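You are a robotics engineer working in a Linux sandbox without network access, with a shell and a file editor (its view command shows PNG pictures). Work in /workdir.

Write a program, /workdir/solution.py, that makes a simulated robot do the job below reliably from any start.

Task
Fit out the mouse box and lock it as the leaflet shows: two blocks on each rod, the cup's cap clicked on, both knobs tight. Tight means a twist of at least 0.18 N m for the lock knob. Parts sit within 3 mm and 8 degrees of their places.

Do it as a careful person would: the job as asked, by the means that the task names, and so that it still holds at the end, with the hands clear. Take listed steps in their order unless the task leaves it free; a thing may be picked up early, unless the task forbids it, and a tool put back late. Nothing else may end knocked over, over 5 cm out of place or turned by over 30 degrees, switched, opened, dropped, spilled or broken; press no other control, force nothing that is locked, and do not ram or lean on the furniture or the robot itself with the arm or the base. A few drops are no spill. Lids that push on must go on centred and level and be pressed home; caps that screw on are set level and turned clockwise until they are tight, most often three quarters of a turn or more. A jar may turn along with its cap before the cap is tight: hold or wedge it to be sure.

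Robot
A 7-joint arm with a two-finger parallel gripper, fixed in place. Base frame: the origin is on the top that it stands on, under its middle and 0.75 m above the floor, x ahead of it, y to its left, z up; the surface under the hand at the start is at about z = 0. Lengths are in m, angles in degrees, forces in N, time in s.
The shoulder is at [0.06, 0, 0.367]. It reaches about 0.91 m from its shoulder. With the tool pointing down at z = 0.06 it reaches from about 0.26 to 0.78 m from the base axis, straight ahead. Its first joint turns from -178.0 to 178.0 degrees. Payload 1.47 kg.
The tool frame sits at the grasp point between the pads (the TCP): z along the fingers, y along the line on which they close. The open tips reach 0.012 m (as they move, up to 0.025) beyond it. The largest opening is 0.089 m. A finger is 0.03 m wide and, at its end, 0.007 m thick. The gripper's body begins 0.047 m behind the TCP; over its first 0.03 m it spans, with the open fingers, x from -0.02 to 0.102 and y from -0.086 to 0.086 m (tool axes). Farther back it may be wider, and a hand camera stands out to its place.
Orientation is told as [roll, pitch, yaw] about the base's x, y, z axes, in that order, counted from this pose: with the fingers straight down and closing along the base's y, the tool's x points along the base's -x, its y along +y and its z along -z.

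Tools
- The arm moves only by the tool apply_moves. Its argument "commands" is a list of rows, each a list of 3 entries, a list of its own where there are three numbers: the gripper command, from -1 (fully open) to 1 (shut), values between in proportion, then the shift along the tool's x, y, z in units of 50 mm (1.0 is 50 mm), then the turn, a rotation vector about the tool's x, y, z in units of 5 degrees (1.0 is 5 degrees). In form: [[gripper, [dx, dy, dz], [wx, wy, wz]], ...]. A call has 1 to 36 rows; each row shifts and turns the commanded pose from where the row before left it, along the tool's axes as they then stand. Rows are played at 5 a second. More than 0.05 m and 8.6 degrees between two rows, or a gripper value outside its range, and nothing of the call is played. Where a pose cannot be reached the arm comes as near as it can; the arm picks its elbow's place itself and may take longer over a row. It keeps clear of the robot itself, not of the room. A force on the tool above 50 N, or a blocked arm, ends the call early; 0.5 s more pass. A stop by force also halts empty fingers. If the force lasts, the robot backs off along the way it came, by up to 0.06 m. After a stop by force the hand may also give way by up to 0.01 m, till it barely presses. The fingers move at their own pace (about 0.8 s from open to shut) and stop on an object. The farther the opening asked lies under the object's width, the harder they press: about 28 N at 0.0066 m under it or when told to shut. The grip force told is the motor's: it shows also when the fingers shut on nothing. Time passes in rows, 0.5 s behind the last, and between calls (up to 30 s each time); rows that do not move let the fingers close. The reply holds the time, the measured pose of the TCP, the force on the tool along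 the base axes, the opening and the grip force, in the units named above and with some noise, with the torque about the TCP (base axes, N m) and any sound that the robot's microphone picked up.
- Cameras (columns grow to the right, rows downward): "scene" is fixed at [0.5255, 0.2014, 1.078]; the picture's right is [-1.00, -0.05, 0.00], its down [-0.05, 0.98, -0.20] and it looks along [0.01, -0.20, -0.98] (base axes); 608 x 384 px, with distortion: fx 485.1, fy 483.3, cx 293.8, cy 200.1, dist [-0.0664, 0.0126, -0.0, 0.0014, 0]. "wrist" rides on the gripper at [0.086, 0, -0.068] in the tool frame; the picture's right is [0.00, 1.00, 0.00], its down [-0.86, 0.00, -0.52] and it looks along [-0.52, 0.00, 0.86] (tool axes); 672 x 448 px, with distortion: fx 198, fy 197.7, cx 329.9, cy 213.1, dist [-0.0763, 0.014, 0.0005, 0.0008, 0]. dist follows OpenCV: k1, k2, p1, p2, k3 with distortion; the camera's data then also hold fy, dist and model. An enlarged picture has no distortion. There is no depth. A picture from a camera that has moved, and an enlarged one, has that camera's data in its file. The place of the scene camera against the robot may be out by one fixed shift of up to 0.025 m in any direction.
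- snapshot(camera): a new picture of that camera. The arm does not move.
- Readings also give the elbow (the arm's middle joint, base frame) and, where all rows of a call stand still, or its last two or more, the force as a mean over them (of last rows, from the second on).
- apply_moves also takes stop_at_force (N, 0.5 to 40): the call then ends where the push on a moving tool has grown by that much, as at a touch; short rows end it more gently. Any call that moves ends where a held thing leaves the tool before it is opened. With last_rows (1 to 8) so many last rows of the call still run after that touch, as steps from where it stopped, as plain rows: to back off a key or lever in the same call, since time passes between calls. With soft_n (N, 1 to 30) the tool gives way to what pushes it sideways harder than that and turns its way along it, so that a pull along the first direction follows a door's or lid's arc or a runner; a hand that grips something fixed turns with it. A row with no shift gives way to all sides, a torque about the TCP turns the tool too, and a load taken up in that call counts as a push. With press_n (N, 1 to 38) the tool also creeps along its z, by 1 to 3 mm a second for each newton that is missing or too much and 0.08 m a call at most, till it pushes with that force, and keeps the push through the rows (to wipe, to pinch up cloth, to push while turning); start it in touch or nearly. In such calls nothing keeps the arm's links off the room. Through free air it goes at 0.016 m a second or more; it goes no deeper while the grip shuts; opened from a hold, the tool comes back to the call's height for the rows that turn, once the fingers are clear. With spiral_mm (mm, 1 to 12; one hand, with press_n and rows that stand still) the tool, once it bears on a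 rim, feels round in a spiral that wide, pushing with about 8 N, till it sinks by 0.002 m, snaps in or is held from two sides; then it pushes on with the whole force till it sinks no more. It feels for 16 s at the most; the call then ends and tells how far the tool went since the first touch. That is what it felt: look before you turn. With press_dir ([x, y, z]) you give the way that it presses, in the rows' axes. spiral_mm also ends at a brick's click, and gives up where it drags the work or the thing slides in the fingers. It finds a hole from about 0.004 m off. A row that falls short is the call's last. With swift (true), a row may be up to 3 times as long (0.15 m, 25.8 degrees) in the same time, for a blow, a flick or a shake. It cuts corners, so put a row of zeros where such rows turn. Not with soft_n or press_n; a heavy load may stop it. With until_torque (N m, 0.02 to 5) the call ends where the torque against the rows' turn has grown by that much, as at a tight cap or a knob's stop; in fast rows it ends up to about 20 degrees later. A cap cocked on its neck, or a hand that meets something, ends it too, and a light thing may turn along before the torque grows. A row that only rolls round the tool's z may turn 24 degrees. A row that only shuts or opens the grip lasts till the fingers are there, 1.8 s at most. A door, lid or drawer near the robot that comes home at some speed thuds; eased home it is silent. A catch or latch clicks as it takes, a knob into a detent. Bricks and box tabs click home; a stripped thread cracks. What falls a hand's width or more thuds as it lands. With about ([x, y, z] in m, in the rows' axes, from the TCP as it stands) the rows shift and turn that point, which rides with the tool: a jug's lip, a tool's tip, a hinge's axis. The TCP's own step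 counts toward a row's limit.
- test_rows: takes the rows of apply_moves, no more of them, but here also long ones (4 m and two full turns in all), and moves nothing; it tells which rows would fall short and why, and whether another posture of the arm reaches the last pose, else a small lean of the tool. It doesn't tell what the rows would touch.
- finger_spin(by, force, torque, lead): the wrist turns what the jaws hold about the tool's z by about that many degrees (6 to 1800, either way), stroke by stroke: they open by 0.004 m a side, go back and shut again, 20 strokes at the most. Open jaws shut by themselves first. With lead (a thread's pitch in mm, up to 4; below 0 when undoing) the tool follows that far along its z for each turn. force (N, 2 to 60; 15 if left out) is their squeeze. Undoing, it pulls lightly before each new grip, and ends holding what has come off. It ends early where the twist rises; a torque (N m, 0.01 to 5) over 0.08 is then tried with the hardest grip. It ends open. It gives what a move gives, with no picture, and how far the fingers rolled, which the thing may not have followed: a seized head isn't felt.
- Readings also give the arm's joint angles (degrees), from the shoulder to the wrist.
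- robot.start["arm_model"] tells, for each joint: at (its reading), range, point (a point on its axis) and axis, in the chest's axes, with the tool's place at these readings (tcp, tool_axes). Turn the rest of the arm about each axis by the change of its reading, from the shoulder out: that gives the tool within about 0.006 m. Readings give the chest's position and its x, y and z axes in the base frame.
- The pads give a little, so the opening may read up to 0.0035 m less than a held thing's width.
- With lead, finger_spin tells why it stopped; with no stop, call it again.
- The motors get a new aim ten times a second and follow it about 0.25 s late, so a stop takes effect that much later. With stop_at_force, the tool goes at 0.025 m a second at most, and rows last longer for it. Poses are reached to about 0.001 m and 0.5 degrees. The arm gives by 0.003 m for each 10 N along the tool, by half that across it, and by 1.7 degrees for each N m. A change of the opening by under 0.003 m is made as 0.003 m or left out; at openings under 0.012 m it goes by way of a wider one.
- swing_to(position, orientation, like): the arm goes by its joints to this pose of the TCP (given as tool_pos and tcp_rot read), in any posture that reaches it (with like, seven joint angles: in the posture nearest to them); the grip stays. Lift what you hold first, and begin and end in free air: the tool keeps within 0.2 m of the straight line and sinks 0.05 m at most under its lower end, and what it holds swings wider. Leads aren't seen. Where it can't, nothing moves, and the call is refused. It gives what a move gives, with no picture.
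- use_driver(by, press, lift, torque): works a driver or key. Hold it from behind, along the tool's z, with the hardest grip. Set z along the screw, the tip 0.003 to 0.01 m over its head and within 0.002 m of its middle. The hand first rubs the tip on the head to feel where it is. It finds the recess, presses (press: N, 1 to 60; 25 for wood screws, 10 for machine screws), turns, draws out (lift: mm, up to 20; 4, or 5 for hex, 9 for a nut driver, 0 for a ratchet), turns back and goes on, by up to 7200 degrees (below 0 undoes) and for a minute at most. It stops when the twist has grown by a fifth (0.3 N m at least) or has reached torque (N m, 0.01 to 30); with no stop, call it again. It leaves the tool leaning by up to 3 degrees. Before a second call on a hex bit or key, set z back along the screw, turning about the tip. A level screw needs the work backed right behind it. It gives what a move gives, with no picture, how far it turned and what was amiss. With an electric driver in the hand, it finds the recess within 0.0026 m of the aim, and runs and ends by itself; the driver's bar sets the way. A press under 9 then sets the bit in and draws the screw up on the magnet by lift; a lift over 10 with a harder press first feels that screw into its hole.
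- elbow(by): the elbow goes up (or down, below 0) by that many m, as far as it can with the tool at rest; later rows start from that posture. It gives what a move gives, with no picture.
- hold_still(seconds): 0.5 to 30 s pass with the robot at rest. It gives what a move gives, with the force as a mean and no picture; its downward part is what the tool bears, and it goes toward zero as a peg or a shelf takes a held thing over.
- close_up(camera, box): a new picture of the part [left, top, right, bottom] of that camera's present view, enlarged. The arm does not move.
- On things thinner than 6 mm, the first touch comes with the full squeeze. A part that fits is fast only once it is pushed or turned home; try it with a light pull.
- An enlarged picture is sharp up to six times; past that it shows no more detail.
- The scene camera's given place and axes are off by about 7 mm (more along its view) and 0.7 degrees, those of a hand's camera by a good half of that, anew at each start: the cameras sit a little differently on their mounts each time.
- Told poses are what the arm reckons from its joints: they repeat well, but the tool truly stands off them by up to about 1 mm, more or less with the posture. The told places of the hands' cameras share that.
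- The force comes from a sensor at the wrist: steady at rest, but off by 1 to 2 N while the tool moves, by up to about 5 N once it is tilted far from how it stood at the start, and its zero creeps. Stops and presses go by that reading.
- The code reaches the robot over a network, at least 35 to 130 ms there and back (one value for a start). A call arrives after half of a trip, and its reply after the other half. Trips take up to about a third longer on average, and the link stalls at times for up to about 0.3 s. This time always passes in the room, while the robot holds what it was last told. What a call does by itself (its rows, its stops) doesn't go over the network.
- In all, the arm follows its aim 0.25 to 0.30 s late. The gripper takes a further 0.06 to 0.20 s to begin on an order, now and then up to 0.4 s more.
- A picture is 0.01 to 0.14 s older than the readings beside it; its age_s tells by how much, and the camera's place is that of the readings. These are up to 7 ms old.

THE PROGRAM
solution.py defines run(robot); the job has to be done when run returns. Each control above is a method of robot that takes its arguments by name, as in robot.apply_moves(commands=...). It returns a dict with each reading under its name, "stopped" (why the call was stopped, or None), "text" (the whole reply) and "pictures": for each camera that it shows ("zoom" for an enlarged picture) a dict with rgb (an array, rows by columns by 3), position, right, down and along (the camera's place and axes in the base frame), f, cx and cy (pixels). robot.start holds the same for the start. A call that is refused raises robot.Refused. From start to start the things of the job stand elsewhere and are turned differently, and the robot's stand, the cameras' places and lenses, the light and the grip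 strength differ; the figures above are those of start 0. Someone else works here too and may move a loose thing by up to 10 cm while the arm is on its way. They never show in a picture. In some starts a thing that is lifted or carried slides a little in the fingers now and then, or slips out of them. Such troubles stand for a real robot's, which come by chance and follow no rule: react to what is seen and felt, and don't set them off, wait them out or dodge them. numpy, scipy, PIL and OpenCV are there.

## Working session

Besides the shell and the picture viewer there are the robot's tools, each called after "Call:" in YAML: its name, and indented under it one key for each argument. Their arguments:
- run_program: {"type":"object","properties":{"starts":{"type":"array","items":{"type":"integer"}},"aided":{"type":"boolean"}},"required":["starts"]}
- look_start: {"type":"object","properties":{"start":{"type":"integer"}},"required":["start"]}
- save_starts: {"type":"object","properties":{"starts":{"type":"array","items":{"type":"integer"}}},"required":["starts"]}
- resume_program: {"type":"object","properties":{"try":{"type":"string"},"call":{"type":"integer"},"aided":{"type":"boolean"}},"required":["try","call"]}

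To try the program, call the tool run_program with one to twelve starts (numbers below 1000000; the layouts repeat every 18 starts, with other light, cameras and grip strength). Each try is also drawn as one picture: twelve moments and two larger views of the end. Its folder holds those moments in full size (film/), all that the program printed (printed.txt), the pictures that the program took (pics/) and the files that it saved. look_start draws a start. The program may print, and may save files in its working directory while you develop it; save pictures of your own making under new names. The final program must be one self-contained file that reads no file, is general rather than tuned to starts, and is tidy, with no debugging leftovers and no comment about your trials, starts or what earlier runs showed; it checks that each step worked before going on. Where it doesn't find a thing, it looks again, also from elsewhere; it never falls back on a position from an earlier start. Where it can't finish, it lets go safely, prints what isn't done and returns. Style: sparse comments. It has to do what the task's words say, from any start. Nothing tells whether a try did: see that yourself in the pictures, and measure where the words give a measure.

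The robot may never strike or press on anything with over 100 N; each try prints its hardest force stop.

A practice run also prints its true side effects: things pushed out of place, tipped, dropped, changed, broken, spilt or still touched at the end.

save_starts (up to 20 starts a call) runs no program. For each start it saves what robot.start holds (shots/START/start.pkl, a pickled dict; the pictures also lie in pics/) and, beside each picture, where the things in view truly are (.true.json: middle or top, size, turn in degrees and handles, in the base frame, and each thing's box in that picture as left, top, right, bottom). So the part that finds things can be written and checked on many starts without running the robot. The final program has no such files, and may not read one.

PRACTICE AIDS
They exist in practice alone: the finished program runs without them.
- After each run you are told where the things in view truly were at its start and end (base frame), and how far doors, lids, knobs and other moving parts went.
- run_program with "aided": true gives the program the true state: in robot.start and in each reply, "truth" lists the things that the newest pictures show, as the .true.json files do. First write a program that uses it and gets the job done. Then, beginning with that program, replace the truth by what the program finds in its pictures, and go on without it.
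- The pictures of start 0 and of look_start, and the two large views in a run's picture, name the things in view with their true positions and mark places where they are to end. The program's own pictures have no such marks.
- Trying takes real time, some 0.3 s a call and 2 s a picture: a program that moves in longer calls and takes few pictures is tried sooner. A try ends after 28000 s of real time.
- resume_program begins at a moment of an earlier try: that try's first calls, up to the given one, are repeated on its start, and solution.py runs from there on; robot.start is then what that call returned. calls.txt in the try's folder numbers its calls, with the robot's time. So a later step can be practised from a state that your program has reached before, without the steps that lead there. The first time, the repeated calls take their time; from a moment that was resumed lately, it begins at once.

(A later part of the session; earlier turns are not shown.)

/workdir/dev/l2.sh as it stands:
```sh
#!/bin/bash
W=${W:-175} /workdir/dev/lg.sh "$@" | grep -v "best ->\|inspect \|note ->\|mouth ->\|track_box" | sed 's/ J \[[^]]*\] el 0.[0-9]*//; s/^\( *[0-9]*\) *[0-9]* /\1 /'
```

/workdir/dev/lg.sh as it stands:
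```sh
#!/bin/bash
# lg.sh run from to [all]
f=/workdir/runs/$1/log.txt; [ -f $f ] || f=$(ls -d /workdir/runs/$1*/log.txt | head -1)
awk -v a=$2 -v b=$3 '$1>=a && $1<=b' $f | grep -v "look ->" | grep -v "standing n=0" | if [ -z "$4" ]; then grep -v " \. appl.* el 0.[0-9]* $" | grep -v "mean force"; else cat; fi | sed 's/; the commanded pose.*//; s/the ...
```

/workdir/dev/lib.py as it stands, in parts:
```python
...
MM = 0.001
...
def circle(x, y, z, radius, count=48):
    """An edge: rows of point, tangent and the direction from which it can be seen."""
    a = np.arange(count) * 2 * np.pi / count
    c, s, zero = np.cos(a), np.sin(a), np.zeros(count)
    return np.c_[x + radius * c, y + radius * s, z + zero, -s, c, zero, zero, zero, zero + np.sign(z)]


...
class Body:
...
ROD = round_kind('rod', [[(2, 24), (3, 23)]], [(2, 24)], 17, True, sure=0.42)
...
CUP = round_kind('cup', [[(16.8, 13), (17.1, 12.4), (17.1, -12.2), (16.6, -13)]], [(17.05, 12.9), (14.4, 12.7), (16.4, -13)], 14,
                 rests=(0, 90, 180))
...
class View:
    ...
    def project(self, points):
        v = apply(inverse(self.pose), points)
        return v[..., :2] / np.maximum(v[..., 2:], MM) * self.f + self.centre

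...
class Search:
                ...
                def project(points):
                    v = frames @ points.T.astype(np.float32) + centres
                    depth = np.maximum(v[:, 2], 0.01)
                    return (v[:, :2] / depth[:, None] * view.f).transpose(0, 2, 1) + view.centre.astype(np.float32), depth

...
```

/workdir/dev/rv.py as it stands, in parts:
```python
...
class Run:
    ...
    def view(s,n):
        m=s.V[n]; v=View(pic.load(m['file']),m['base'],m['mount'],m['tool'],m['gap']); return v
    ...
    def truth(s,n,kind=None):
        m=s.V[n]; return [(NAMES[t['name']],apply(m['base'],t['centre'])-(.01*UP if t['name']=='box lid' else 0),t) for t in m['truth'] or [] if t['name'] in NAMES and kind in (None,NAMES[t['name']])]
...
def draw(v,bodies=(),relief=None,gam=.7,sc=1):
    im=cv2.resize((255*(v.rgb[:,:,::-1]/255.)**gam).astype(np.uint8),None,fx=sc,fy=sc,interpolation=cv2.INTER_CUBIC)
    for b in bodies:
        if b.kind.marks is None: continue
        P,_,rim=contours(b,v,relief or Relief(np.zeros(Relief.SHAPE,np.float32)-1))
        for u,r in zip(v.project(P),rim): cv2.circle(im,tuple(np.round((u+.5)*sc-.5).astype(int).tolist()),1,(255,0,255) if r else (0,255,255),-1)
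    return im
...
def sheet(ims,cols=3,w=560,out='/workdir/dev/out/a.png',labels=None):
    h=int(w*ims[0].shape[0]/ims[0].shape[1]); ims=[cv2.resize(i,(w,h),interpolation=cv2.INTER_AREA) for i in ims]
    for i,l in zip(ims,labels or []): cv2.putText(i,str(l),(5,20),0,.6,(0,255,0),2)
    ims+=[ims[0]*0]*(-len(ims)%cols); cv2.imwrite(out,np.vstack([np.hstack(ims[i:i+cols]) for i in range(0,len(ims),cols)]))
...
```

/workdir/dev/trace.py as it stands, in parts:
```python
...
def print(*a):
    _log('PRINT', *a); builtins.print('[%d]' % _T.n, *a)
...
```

```bash
cd /workdir && dev/l2.sh 018_start18 362 585 | grep -v "\. appl\|elbow"; echo ....;  dev/l2.sh 018_start18 765 830 | grep -v "\. appl" | head -20; echo ....; dev/l2.sh 018_start20 373 455| grep -v "elbow"; grep -n "passed its limit" runs/018_start20/log.txt | cut -c1-220
```

```text
362  deliver rod
362   INJECT rod 0.43
363  PRINT the rod slipped out
363  hunt ('rod', array([-125. ,  -54.2,  142.9]))
435  hunt -> rod [-88.5 -73.2  36.5] tilt 48.2 err [ 52.2 -11.6  13.4] tilt 41
435  fetch rod [-88.5 -73.2  36.5] tilt 48.2 err [ 52.2 -11.6  13.4] tilt 41
435   drag rod [-88.5 -73.2  36.5] tilt 48.2 err [ 52.2 -11.6  13.4] tilt 41
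443   drag -> [ -82.3 -108.6   36.5]
443  PRINT the rod could not be gripped where it lay
443  hunt ('rod', array([ -82.3, -108.6,   36.5]))
464  hunt -> rod [-90.1 -73.6  36.7] tilt 36.4 err [ 50.6 -12.   13.6] tilt 41
464  fetch rod [-90.1 -73.6  36.7] tilt 36.4 err [ 50.6 -12.   13.6] tilt 41
464   drag rod [-90.1 -73.6  36.7] tilt 36.4 err [ 50.6 -12.   13.6] tilt 41
472   drag -> [ -83.8 -109.1   36.7]
472  PRINT the rod could not be gripped where it lay
472  hunt ('rod', array([ -83.8, -109.1,   36.7]))
514  hunt -> rod [-140.9  -62.8   25.2] tilt 41.0 err [-0.2 -1.2  2.1] tilt 41
514  fetch rod [-140.9  -62.8   25.2] tilt 41.0 err [-0.2 -1.2  2.1] tilt 41
515   reachable -> cost 2.6 to [-65.1 -30.4  54.8] w 6 in hand [ 2.   0.  32.6] lean 11 open 18/18
517   refit -> 0.00 rod [-147.9  -69.8   25.2] tilt 41.0 err [-7.2 -8.2  2.1] tilt 41
517  PRINT the rod is not where it was
517  hunt ('rod', array([-147.9,  -69.8,   25.2]))
547  hunt -> rod [-141.2  -62.4   24.9] tilt 41.1 err [-0.5 -0.9  1.8] tilt 41
547  fetch rod [-141.2  -62.4   24.9] tilt 41.1 err [-0.5 -0.9  1.8] tilt 41
548   reachable -> cost 2.7 to [-65.1 -30.4  54.8] w 6 in hand [ 2.   0.  33.6] lean 11 open 18/18
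550   refit -> 0.00 rod [-148.2  -69.4   24.9] tilt 41.1 err [-7.5 -7.9  1.8] tilt 41
550  PRINT the rod is not where it was
550  hunt ('rod', array([-148.2,  -69.4,   24.9]))
580  hunt -> rod [-141.1  -62.6   25.3] tilt 41.1 err [-0.4 -1.   2.2] tilt 41
580  fetch rod [-141.1  -62.6   25.3] tilt 41.1 err [-0.4 -1.   2.2] tilt 41
581   reachable -> cost 2.7 to [-65.1 -30.4  54.8] w 6 in hand [ 2.   0.  32.6] lean 11 open 18/18
583   refit -> 0.00 rod [-148.1  -69.6   25.3] tilt 41.1 err [-7.4 -8.   2.2] tilt 41
583  PRINT the rod is not where it was
583  hunt ('rod', array([-148.1,  -69.6,   25.3]))
....
766   set_down -> True off [ 0.7 -0.   0.8]
768   confirm lid [ 0.4  0.8 83. ] tilt 0.0 err [  0.8  -1.  -37.1] tilt 0
770    refit -> 0.93 lid [-1.2  0.5 82.8] tilt 0.1 err [-0.8 -0.3  0.7] tilt 0
770  fetch knob [-351.1  -37.8    8.5] tilt 0.0 err [-2.5 -1.2 -4.6] tilt 0
771   reachable -> cost 0.7 to [119.7   0.6  92.9] w 28 in hand [ 2.   0.  24.7] lean 10 open 40/40
773   refit -> 0.46 knob [-351.7  -35.1    8.6] tilt 0.0 err [-3.1  1.5 -4.5] tilt 0
773  PRINT the knob is not where it was
773  hunt ('knob', array([-351.7,  -35.1,    8.6]))
785  hunt -> knob [-349.2  -37.9   13.6] tilt 0.0 err [-0.6 -1.2  0.5] tilt 0
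785  fetch knob [-349.2  -37.9   13.6] tilt 0.0 err [-0.6 -1.2  0.5] tilt 0
786   reachable -> cost 0.3 to [119.7   0.6  92.9] w 28 in hand [-0.   0.  22.7] lean 10 open 40/40
788   refit -> 0.99 knob [-348.9  -37.5   13.7] tilt 0.0 err [-0.3 -0.8  0.6] tilt 0
789   reachable -> cost 0.3 to [119.7   0.6  92.9] w 28 in hand [-0.   0.  22.7] lean 10 open 40/40
793   look_in_hand -> True 0.95 hand [-0.5  0.6 22.6] axis [ -9.9  -0.1 -56.4] knob [-349.3  -38.1   13.7] tilt 0.2 err [ 0.3 -0.5  0.6] tilt 3
794  deliver knob
796   look_in_hand -> True 0.94 hand [-0.7 -0.5 22.3] axis [ -9.8  -0.1 -56.4] knob [118.6   2.8 128.4] tilt 0.4 err [-1.  -0.5  1.3] tilt 3
796   set_down [124.9   4.3 114.7]
802   set_down -> True off [-1.3 -1.9  6.8]
804   confirm knob [120.2  -0.5  99.7] tilt 0.4 err [  0.6  -3.7 -27.4] tilt 3
806    refit -> 0.70 knob [119.9  -0.9  99.1] tilt 0.1 err [-0.7 -1.2  1.1] tilt 0
....
373  deliver rod
373   INJECT rod 0.80
374  PRINT the rod slipped out
374  hunt ('rod', array([-61.4, -28.9, 117.2]))
395  hunt -> rod [-80.4 -48.4  35.9] tilt 87.5 err [-0.3 -1.7  2.1] tilt 90
395  fetch rod [-80.4 -48.4  35.9] tilt 87.5 err [-0.3 -1.7  2.1] tilt 90
395   drag rod [-80.4 -48.4  35.9] tilt 87.5 err [-0.3 -1.7  2.1] tilt 90
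401    . apply 12 {'stop_at_force': 3} [-79.6 -49.2  60.9] F [-0.6, -0.1, 0.7] gap 0.0 ["stopped in row 10: F
402    . apply 20 {'press_n': 4} [-30.2 -49.5  62.9] F [-0.2, 1.5, 2.5] gap 0.0 ['stops so far: 1, the hardest at 50 N', 'stopped 
403    . apply 4  [-31.  -50.1 132.4] F [-0.4, 0.2, 0.2] gap 0.0 ['stops so far: 1, the hardest at 50 N']
403   drag -> [-20.4 -48.4  35.9]
403  PRINT the rod could not be gripped where it lay
403  hunt ('rod', array([-20.4, -48.4,  35.9]))
405   . apply 4  [-83.4 -32.8 245. ] F [-0.5, 0.1, 0.0] gap 88.8 ['stops so far: 1, the hardest at 50 N']
408    . apply 9  [-71.8 -30.1 158.7] F [-0.5, 0.0, 0.3] gap 88.8 ['stops so far: 1, the hardest at 50 N']
411    . apply 22  [-106.8  -89.   145.4] F [-0.8, 0.5, 0.4] gap 88.8 ['stops so far: 1, the hardest at 50 N']
414    . apply 6  [-78.4 -61.5 158.9] F [-0.8, 0.2, 0.1] gap 88.8 ['stops so far: 1, the hardest at 50 N']
417    . apply 17  [-26.2 -30.5 158.1] F [-0.6, 0.2, 0.1] gap 88.8 ['stops so far: 1, the hardest at 50 N']
420    . apply 7  [-31.4  21.4 137.7] F [-0.3, 0.4, -0.1] gap 88.8 ['stops so far: 1, the hardest at 50 N']
423    . apply 22  [-32.5 -62.2 158.9] F [-0.6, 0.3, 0.1] gap 88.8 ['stops so far: 1, the hardest at 50 N']
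424  hunt -> rod [-67.  -48.1  35.4] tilt 89.9 err [-1.1 -1.4  1.6] tilt 90
424  fetch rod [-67.  -48.1  35.4] tilt 89.9 err [-1.1 -1.4  1.6] tilt 90
424   drag rod [-67.  -48.1  35.4] tilt 89.9 err [-1.1 -1.4  1.6] tilt 90
426    . apply 11  [-55.7 -45.9 125.4] F [-1.1, 0.1, 0.2] gap 0.0 ['stops so far: 1, the hardest at 50 N']
427    . apply 3  [-55.6 -44.8  78.2] F [-0.6, 0.4, 0.2] gap 0.0 ['stops so far: 1, the hardest at 50 N']
428    . apply 1  [-56.4 -45.8  78.2] F [-0.8, 0.0, 0.1] gap 0.0 ['stops so far: 1, the hardest at 50 N']
429    . apply 1  [-55.2 -45.7  78. ] F [-0.7, 0.3, 0.3] gap 0.0 ['stops so far: 1, the hardest at 50 N']
430    . apply 12 {'stop_at_force': 3} [-56.6 -45.8  61.5] F [-0.6, 0.1, 0.4] gap 0.0 ['stops so far: 1, the hardest at 50 N', "s
431    . apply 4 {'press_n': 4} [-50.9 -45.6  60.4] F [-2.9, -10.9, 4.7] gap 0.0 ['stops so far: 1, the hardest at 50 N']
432    . apply 4  [-46.8 -40.9 130.5] F [-0.9, 0.2, 0.3] gap 0.0 ['stops so far: 1, the hardest at 50 N']
432   drag -> [-55.7 -44.   35.4]
432  PRINT the rod could not be gripped where it lay
432  hunt ('rod', array([-55.7, -44. ,  35.4]))
434   . apply 6  [-112.3  -12.7  244.5] F [-0.5, 0.3, 0.3] gap 88.8 ['stops so far: 1, the hardest at 50 N']
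437    . apply 8  [-69.6 -29.5 159.3] F [-0.6, -0.1, 0.3] gap 88.8 ['stops so far: 1, the hardest at 50 N']
440    . apply 22  [-105.4  -87.   145.2] F [-0.4, 0.3, 0.4] gap 88.8 ['stops so far: 1, the hardest at 50 N']
443    . apply 6  [-76.2 -59.8 158.5] F [-0.7, 0.5, 0.4] gap 88.8 ['stops so far: 1, the hardest at 50 N']
444  hunt -> rod [-65.  -46.5  35.5] tilt 89.9 err [-1.9 -1.3  1.7] tilt 90
444  fetch rod [-65.  -46.5  35.5] tilt 89.9 err [-1.9 -1.3  1.7] tilt 90
444   drag rod [-65.  -46.5  35.5] tilt 89.9 err [-1.9 -1.3  1.7] tilt 90
446    . apply 9  [-63.4 -44.5 124.1] F [-0.3, 0.4, 0.0] gap 0.0 ['stops so far: 1, the hardest at 50 N']
447    . apply 3  [-62.2 -44.4  74.9] F [-0.7, 0.5, 0.2] gap 0.0 ['stops so far: 1, the hardest at 50 N']
448    . apply 1  [-63.7 -44.7  76. ] F [-0.4, 0.4, 0.0] gap 0.0 ['stops so far: 1, the hardest at 50 N']
449    . apply 1  [-62.2 -45.3  76. ] F [-0.8, 0.2, 0.1] gap 0.0 ['stops so far: 1, the hardest at 50 N']
450    . apply 12 {'stop_at_force': 3} [-61.7 -45.6  61. ] F [-0.7, 0.4, 0.7] gap 0.0 ['stops so far: 1, the hardest at 50 N', "
451    . apply 18 {'press_n': 4} [-43.3 -33.7  60.8] F [-1.2, -0.7, 6.1] gap 0.0 ['stops so far: 1, the hardest at 50 N']
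452    . apply 4  [-43.  -33.7 129.7] F [-0.5, 0.4, 0.2] gap 0.0 ['stops so far: 1, the hardest at 50 N']
452   drag -> [-42.5 -38.3  35.5]
452  PRINT the rod could not be gripped where it lay
452  hunt ('rod', array([-42.5, -38.3,  35.5]))
453   . apply 5  [-43.4 -33.9 250. ] F [-0.7, 0.6, 0.2] gap 0.0 ['stops so far: 1, the hardest at 50 N']
454   . swing 0 {'position': [0.4072641266731833, 0.19140514915832388, 0.32], 'orientation': [0, 0, 205.17248855250696], 'like': [25.172488552506966, 0, 0, 115, 0, 65, 0]
614:402  169    . apply 20 {'press_n': 4} [-30.2 -49.5  62.9] F [-0.2, 1.5, 2.5] gap 0.0 J [22, 29, 5, 129, -7, 22, -13] el 0.60 ['stops so far: 1, the hardest at 50 N', 'stopped in row 20: the force on the tool passed i
```

```bash
cd /workdir && export OMP_NUM_THREADS=1 OPENBLAS_NUM_THREADS=1 && W=200 dev/lg.sh 018_start27 597 660 | grep "best\|inspect\|hunt"; grep "inspect (" runs/018_start27/log.txt | awk '$1>598 && $1<1512' | sed 's/.*array(//; s/).*//' | tr '\n' ' ' | tr -s ' ' | cut -c1-1500; python - <<'EOF'
import sys; sys.path.insert(0,'/workdir/dev')
from rv import *
r=Run('018_start27'); ns=[n for n in r.V if 598<n<=640][:4]; print(ns, [(q*1e3,t['tilt']) for n in ns[:1] for k,q,t in r.truth(n,CUP)])
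ims=[draw(r.view(n),gam=.6) for n in ns]
r=Run('018_start18'); ms=[n for n in r.V if 363<n<=435]; ms=ms[:1]+ms[-3:]; b=Body(ROD,[p for k,p,h in r.V[[n for n in r.V if n>435][0]]['parts'] if k=='rod'][-1]) if 0 else None
ims+=[draw(r.view(n),gam=.6) for n in ms]
for im,n in zip(ims[4:],ms):
    for p,c in (((-88.5,-73.2,36.5),(0,0,255)),((-141,-62,24),(0,255,0))): cv2.circle(im,tuple(r.view(n).project(np.array(p)*MM).astype(int).tolist()),25,c,1)
sheet(ims,4,w=470,labels=ns+ms)
EOF
```

```text
598  196  hunt ('cup', array([ -0.5, -35. ,  93.7]))
601  196   best -> cup standing n=118220 0.45 [-10. -25.  44.] t0; 0.42 [ -9. -26.  44.] t180; 0.37 [-10. -26.  48.] t90; 0.24 [ -9. -27.  48.] t90
601  197   best -> cup fallen n=66000 0.65 [-12. -25.  45.] t163; 0.63 [-12. -26.  45.] t171; 0.55 [-12. -25.  44.] t19; 0.50 [-12. -26.  43.] t10; -0.05 [-11. -26.  63.] t173
601  197   inspect ('cup', array([-12.2, -25.4,  41. ]), 0.045)
610  199    best -> cup standing n=31520 0.39 [ -9. -26.  48.] t180; 0.33 [-10. -25.  48.] t0; 0.30 [-10. -27.  48.] t90; 0.26 [ -8. -29.  48.] t90
610  201    best -> cup fallen n=78000 0.37 [-10. -32.  50.] t161; 0.33 [-10. -26.  40.] t11; 0.32 [-11. -33.  51.] t29; -0.21 [-10. -26.  53.] t0; -0.33 [-10. -26.  54.] t179
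610  201   inspect -> None
610  201   inspect ('cup', array([ -0.5, -35. ,  41. ]), 0.06)
619  203    best -> cup standing n=55300 0.39 [ -9. -25.  48.] t180; 0.34 [-10. -25.  48.] t0; 0.27 [ -9. -30.  48.] t90; 0.26 [-10. -28.  48.] t90
619  204    best -> cup fallen n=78000 0.27 [-10. -31.  51.] t21; 0.19 [-10. -32.  53.] t157; -0.28 [-10. -26.  53.] t0; -0.36 [-10. -26.  54.] t179
619  205   inspect -> None
622  205   best -> cup standing n=38060 0.23 [-139.   32.   22.] t90; 0.19 [-130.   31.   45.] t90; 0.17 [-10. -28.  44.] t180; 0.12 [ -9. -28.  44.] t0
622  206   best -> cup fallen n=66000 0.51 [-58.  71. 103.] t67; 0.47 [-58.  72. 101.] t112; 0.33 [-28.  72. 101.] t116; 0.09 [-57.  78.  97.] t154; 0.04 [-57.  78.  96.] t26
622  206   inspect ('cup', array([-58.3,  71.5, 102.7]), 0.045)
631  208    best -> cup standing n=23200 0.14 [-15.  86.  22.] t90; 0.12 [-85.  86.  22.] t90; 0.11 [-90.  86.  22.] t90; 0.08 [-57.  85.  22.] t90
631  209    best -> cup fallen n=72000 0.10 [ 29. 117.  25.] t100; -0.08 [ 3. 87. 43.] t96; -0.13 [-106.   88.   40.] t80; -0.13 [-4. 89. 41.] t80; -0.31 [25. 93. 44.] t116
631  209   inspect -> None
631  209   inspect ('cup', array([-54.6,  -0. ,  41. ]), 0.085)
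640  211    best -> cup standing n=54880 0.32 [ -9. -26.  48.] t180; 0.30 [ -9. -26.  48.] t0; 0.15 [-130.   30.   45.] t90; 0.14 [-24.  78.  22.] t90
640  213    best -> cup fallen n=78000 0.32 [ -5. -30.  50.] t37; 0.28 [ -6. -32.  50.] t157; 0.23 [ -7. -25.  53.] t163; -0.32 [-10. -26.  53.] t0; -0.36 [-10. -26.  53.] t179
640  213   inspect -> None
643  213   best -> cup standing n=37160 0.49 [-11. -26.  48.] t0; 0.45 [-11. -26.  48.] t180; 0.40 [-11. -21.  48.] t90; 0.33 [ -8. -31.  48.] t90
643  214   best -> cup fallen n=66000 0.62 [-15. -29.  49.] t156; 0.60 [-13. -26.  42.] t175; 0.44 [-16. -27.  43.] t16; -0.11 [ -8. -25.  58.] t178; -0.25 [ -8. -26.  56.] t1
643  214   inspect ('cup', array([55.4, -0.3, 41. ]), 0.085)
652  215    best -> cup standing n=41100 0.37 [-11. -25.  48.] t180; 0.36 [-11. -25.  48.] t0; 0.32 [ -9. -25.  48.] t90; 0.26 [ -8. -25.  52.] t90
652  217    best -> cup fallen n=78000 0.32 [-13. -28.  51.] t164; 0.26 [-17. -28.  52.] t46; 0.23 [-12. -25.  47.] t25; -0.29 [ -9. -26.  53.] t0; -0.38 [ -9. -26.  54.] t179
652  217   inspect -> None
655  218   best -> cup standing n=182580 0.62 [ -9. -26.  48.] t0; 0.51 [-12. -27.  48.] t90; 0.44 [-10. -26.  48.] t180; 0.38 [ -6. -29.  48.] t90
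655  218   best -> cup fallen n=66000 0.80 [ -4. -25.  44.] t159; 0.80 [ -6. -27.  51.] t162; 0.70 [ -5. -27.  48.] t18; 0.63 [ -2. -25.  38.] t23; -0.13 [-12. -27.  58.] t178
658  219   best -> cup standing n=166680 0.59 [-11. -25.  48.] t0; 0.44 [-11. -25.  48.] t180; 0.36 [ -9. -21.  52.] t90; 0.33 [-11. -27.  48.] t90
658  219   best -> cup fallen n=66000 0.76 [-17. -26.  48.] t156; 0.61 [-17. -26.  47.] t24; 0.51 [-19. -24.  38.] t17; -0.11 [ -8. -26.  58.] t177; -0.25 [ -8. -26.  59.] t1
[-12.2, -25.4, 41. ] [ -0.5, -35. , 41. ] [-58.3, 71.5, 102.7] [-54.6, -0. , 41. ] [55.4, -0.3, 41. ] [ 31.3, 145.7, 41. ] [-125.7, 61.2, 38.4] [119.2, 42.2, 37.9] [ 77.5, 247.7, 10. ] [-374.2, -138.9, 31.6] [-394.5, -46.2, 10. ] [259.4, 102.1, 19. ] [249.6, -2.8, 19. ] [-316.5, 42.8, 32. ] [-333.1, 8.3, 15. ] [325.3, 191.8, 15. ] [362.1, 194.7, 10. ] [-424.5, -33.4, 10. ] [-500.9, 419.8, 10. ] [-621.8, -66. , 10. ] [-10.1, -25.2, 41. ] [ -0.5, -35. , 41. ] [-54.6, -0. , 41. ] [55.4, -0.3, 41. ] [-120.4, 4.6, 98.4] [-71.9, 242.6, 10. ] [-126.2, 60.8, 38.4] [ 44.1, 146.3, 41. ] [ 76.7, 247.6, 10. ] [-394.8, -46.2, 10. ] [259.1, 102.1, 19. ] [249.2, -2.9, 19. ] [-321.3, 32.1, 15. ] [-333.5, 128. , 15. ] [328.1, 192.6, 15. ] [-622.4, -71.1, 10. ] [-10.8, -25.5, 41. ] [ -0.5, -35. , 41. ] [-54.6, -0. , 41. ] [55.4, -0.3, 41. ] [ 31.8, 146. , 41. ] [-75.7, 241.9, 10. ] [119.8, 36.8, 37.9] [ 77. , 247.9, 10. ] [-345.2, -139.4, 31.6] [-394.4, -46. , 10. ] [-274.8, -143.4, 41. ] [259. , 101.9, 19. ] [241.4, 62.4, 19. ] [-318.6, 38.2, 32. ] [325.4, 193. , 15. ] [363.7, 198.7, 10. ] [ 334.1, -100. , 15. ] [305.2, 198.2, 15. ] [-452.5, 39.8, 117.2] [-11.2, -26.2, 41. ] [ -0.5, -35. , 41. ] [-54.6, -0. , 41. ] [55.4, -0.3, 41. ] [-78.7, 75.3, 94.5] [-119.8, 47.3, 38.3] [-74. , 241.7, 10. ] [ 44.2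, 146.4, 41. ] [ 77.2, 247.8, 10. ] [-345.5, -139.6, 34. ] [-394.6, -45.8, 10. ] [241.5, 62.3, 19. ] [259.1, 102.1, 19. ] [-317.7, 42.7, 32. ] [-362.6, 132.5, 41. ] [324.7, 192. , 15. ] [ 333.8, 
[601, 604, 607, 610] [(array([ -9.83, -25.74,  51.71]), 0)]
```

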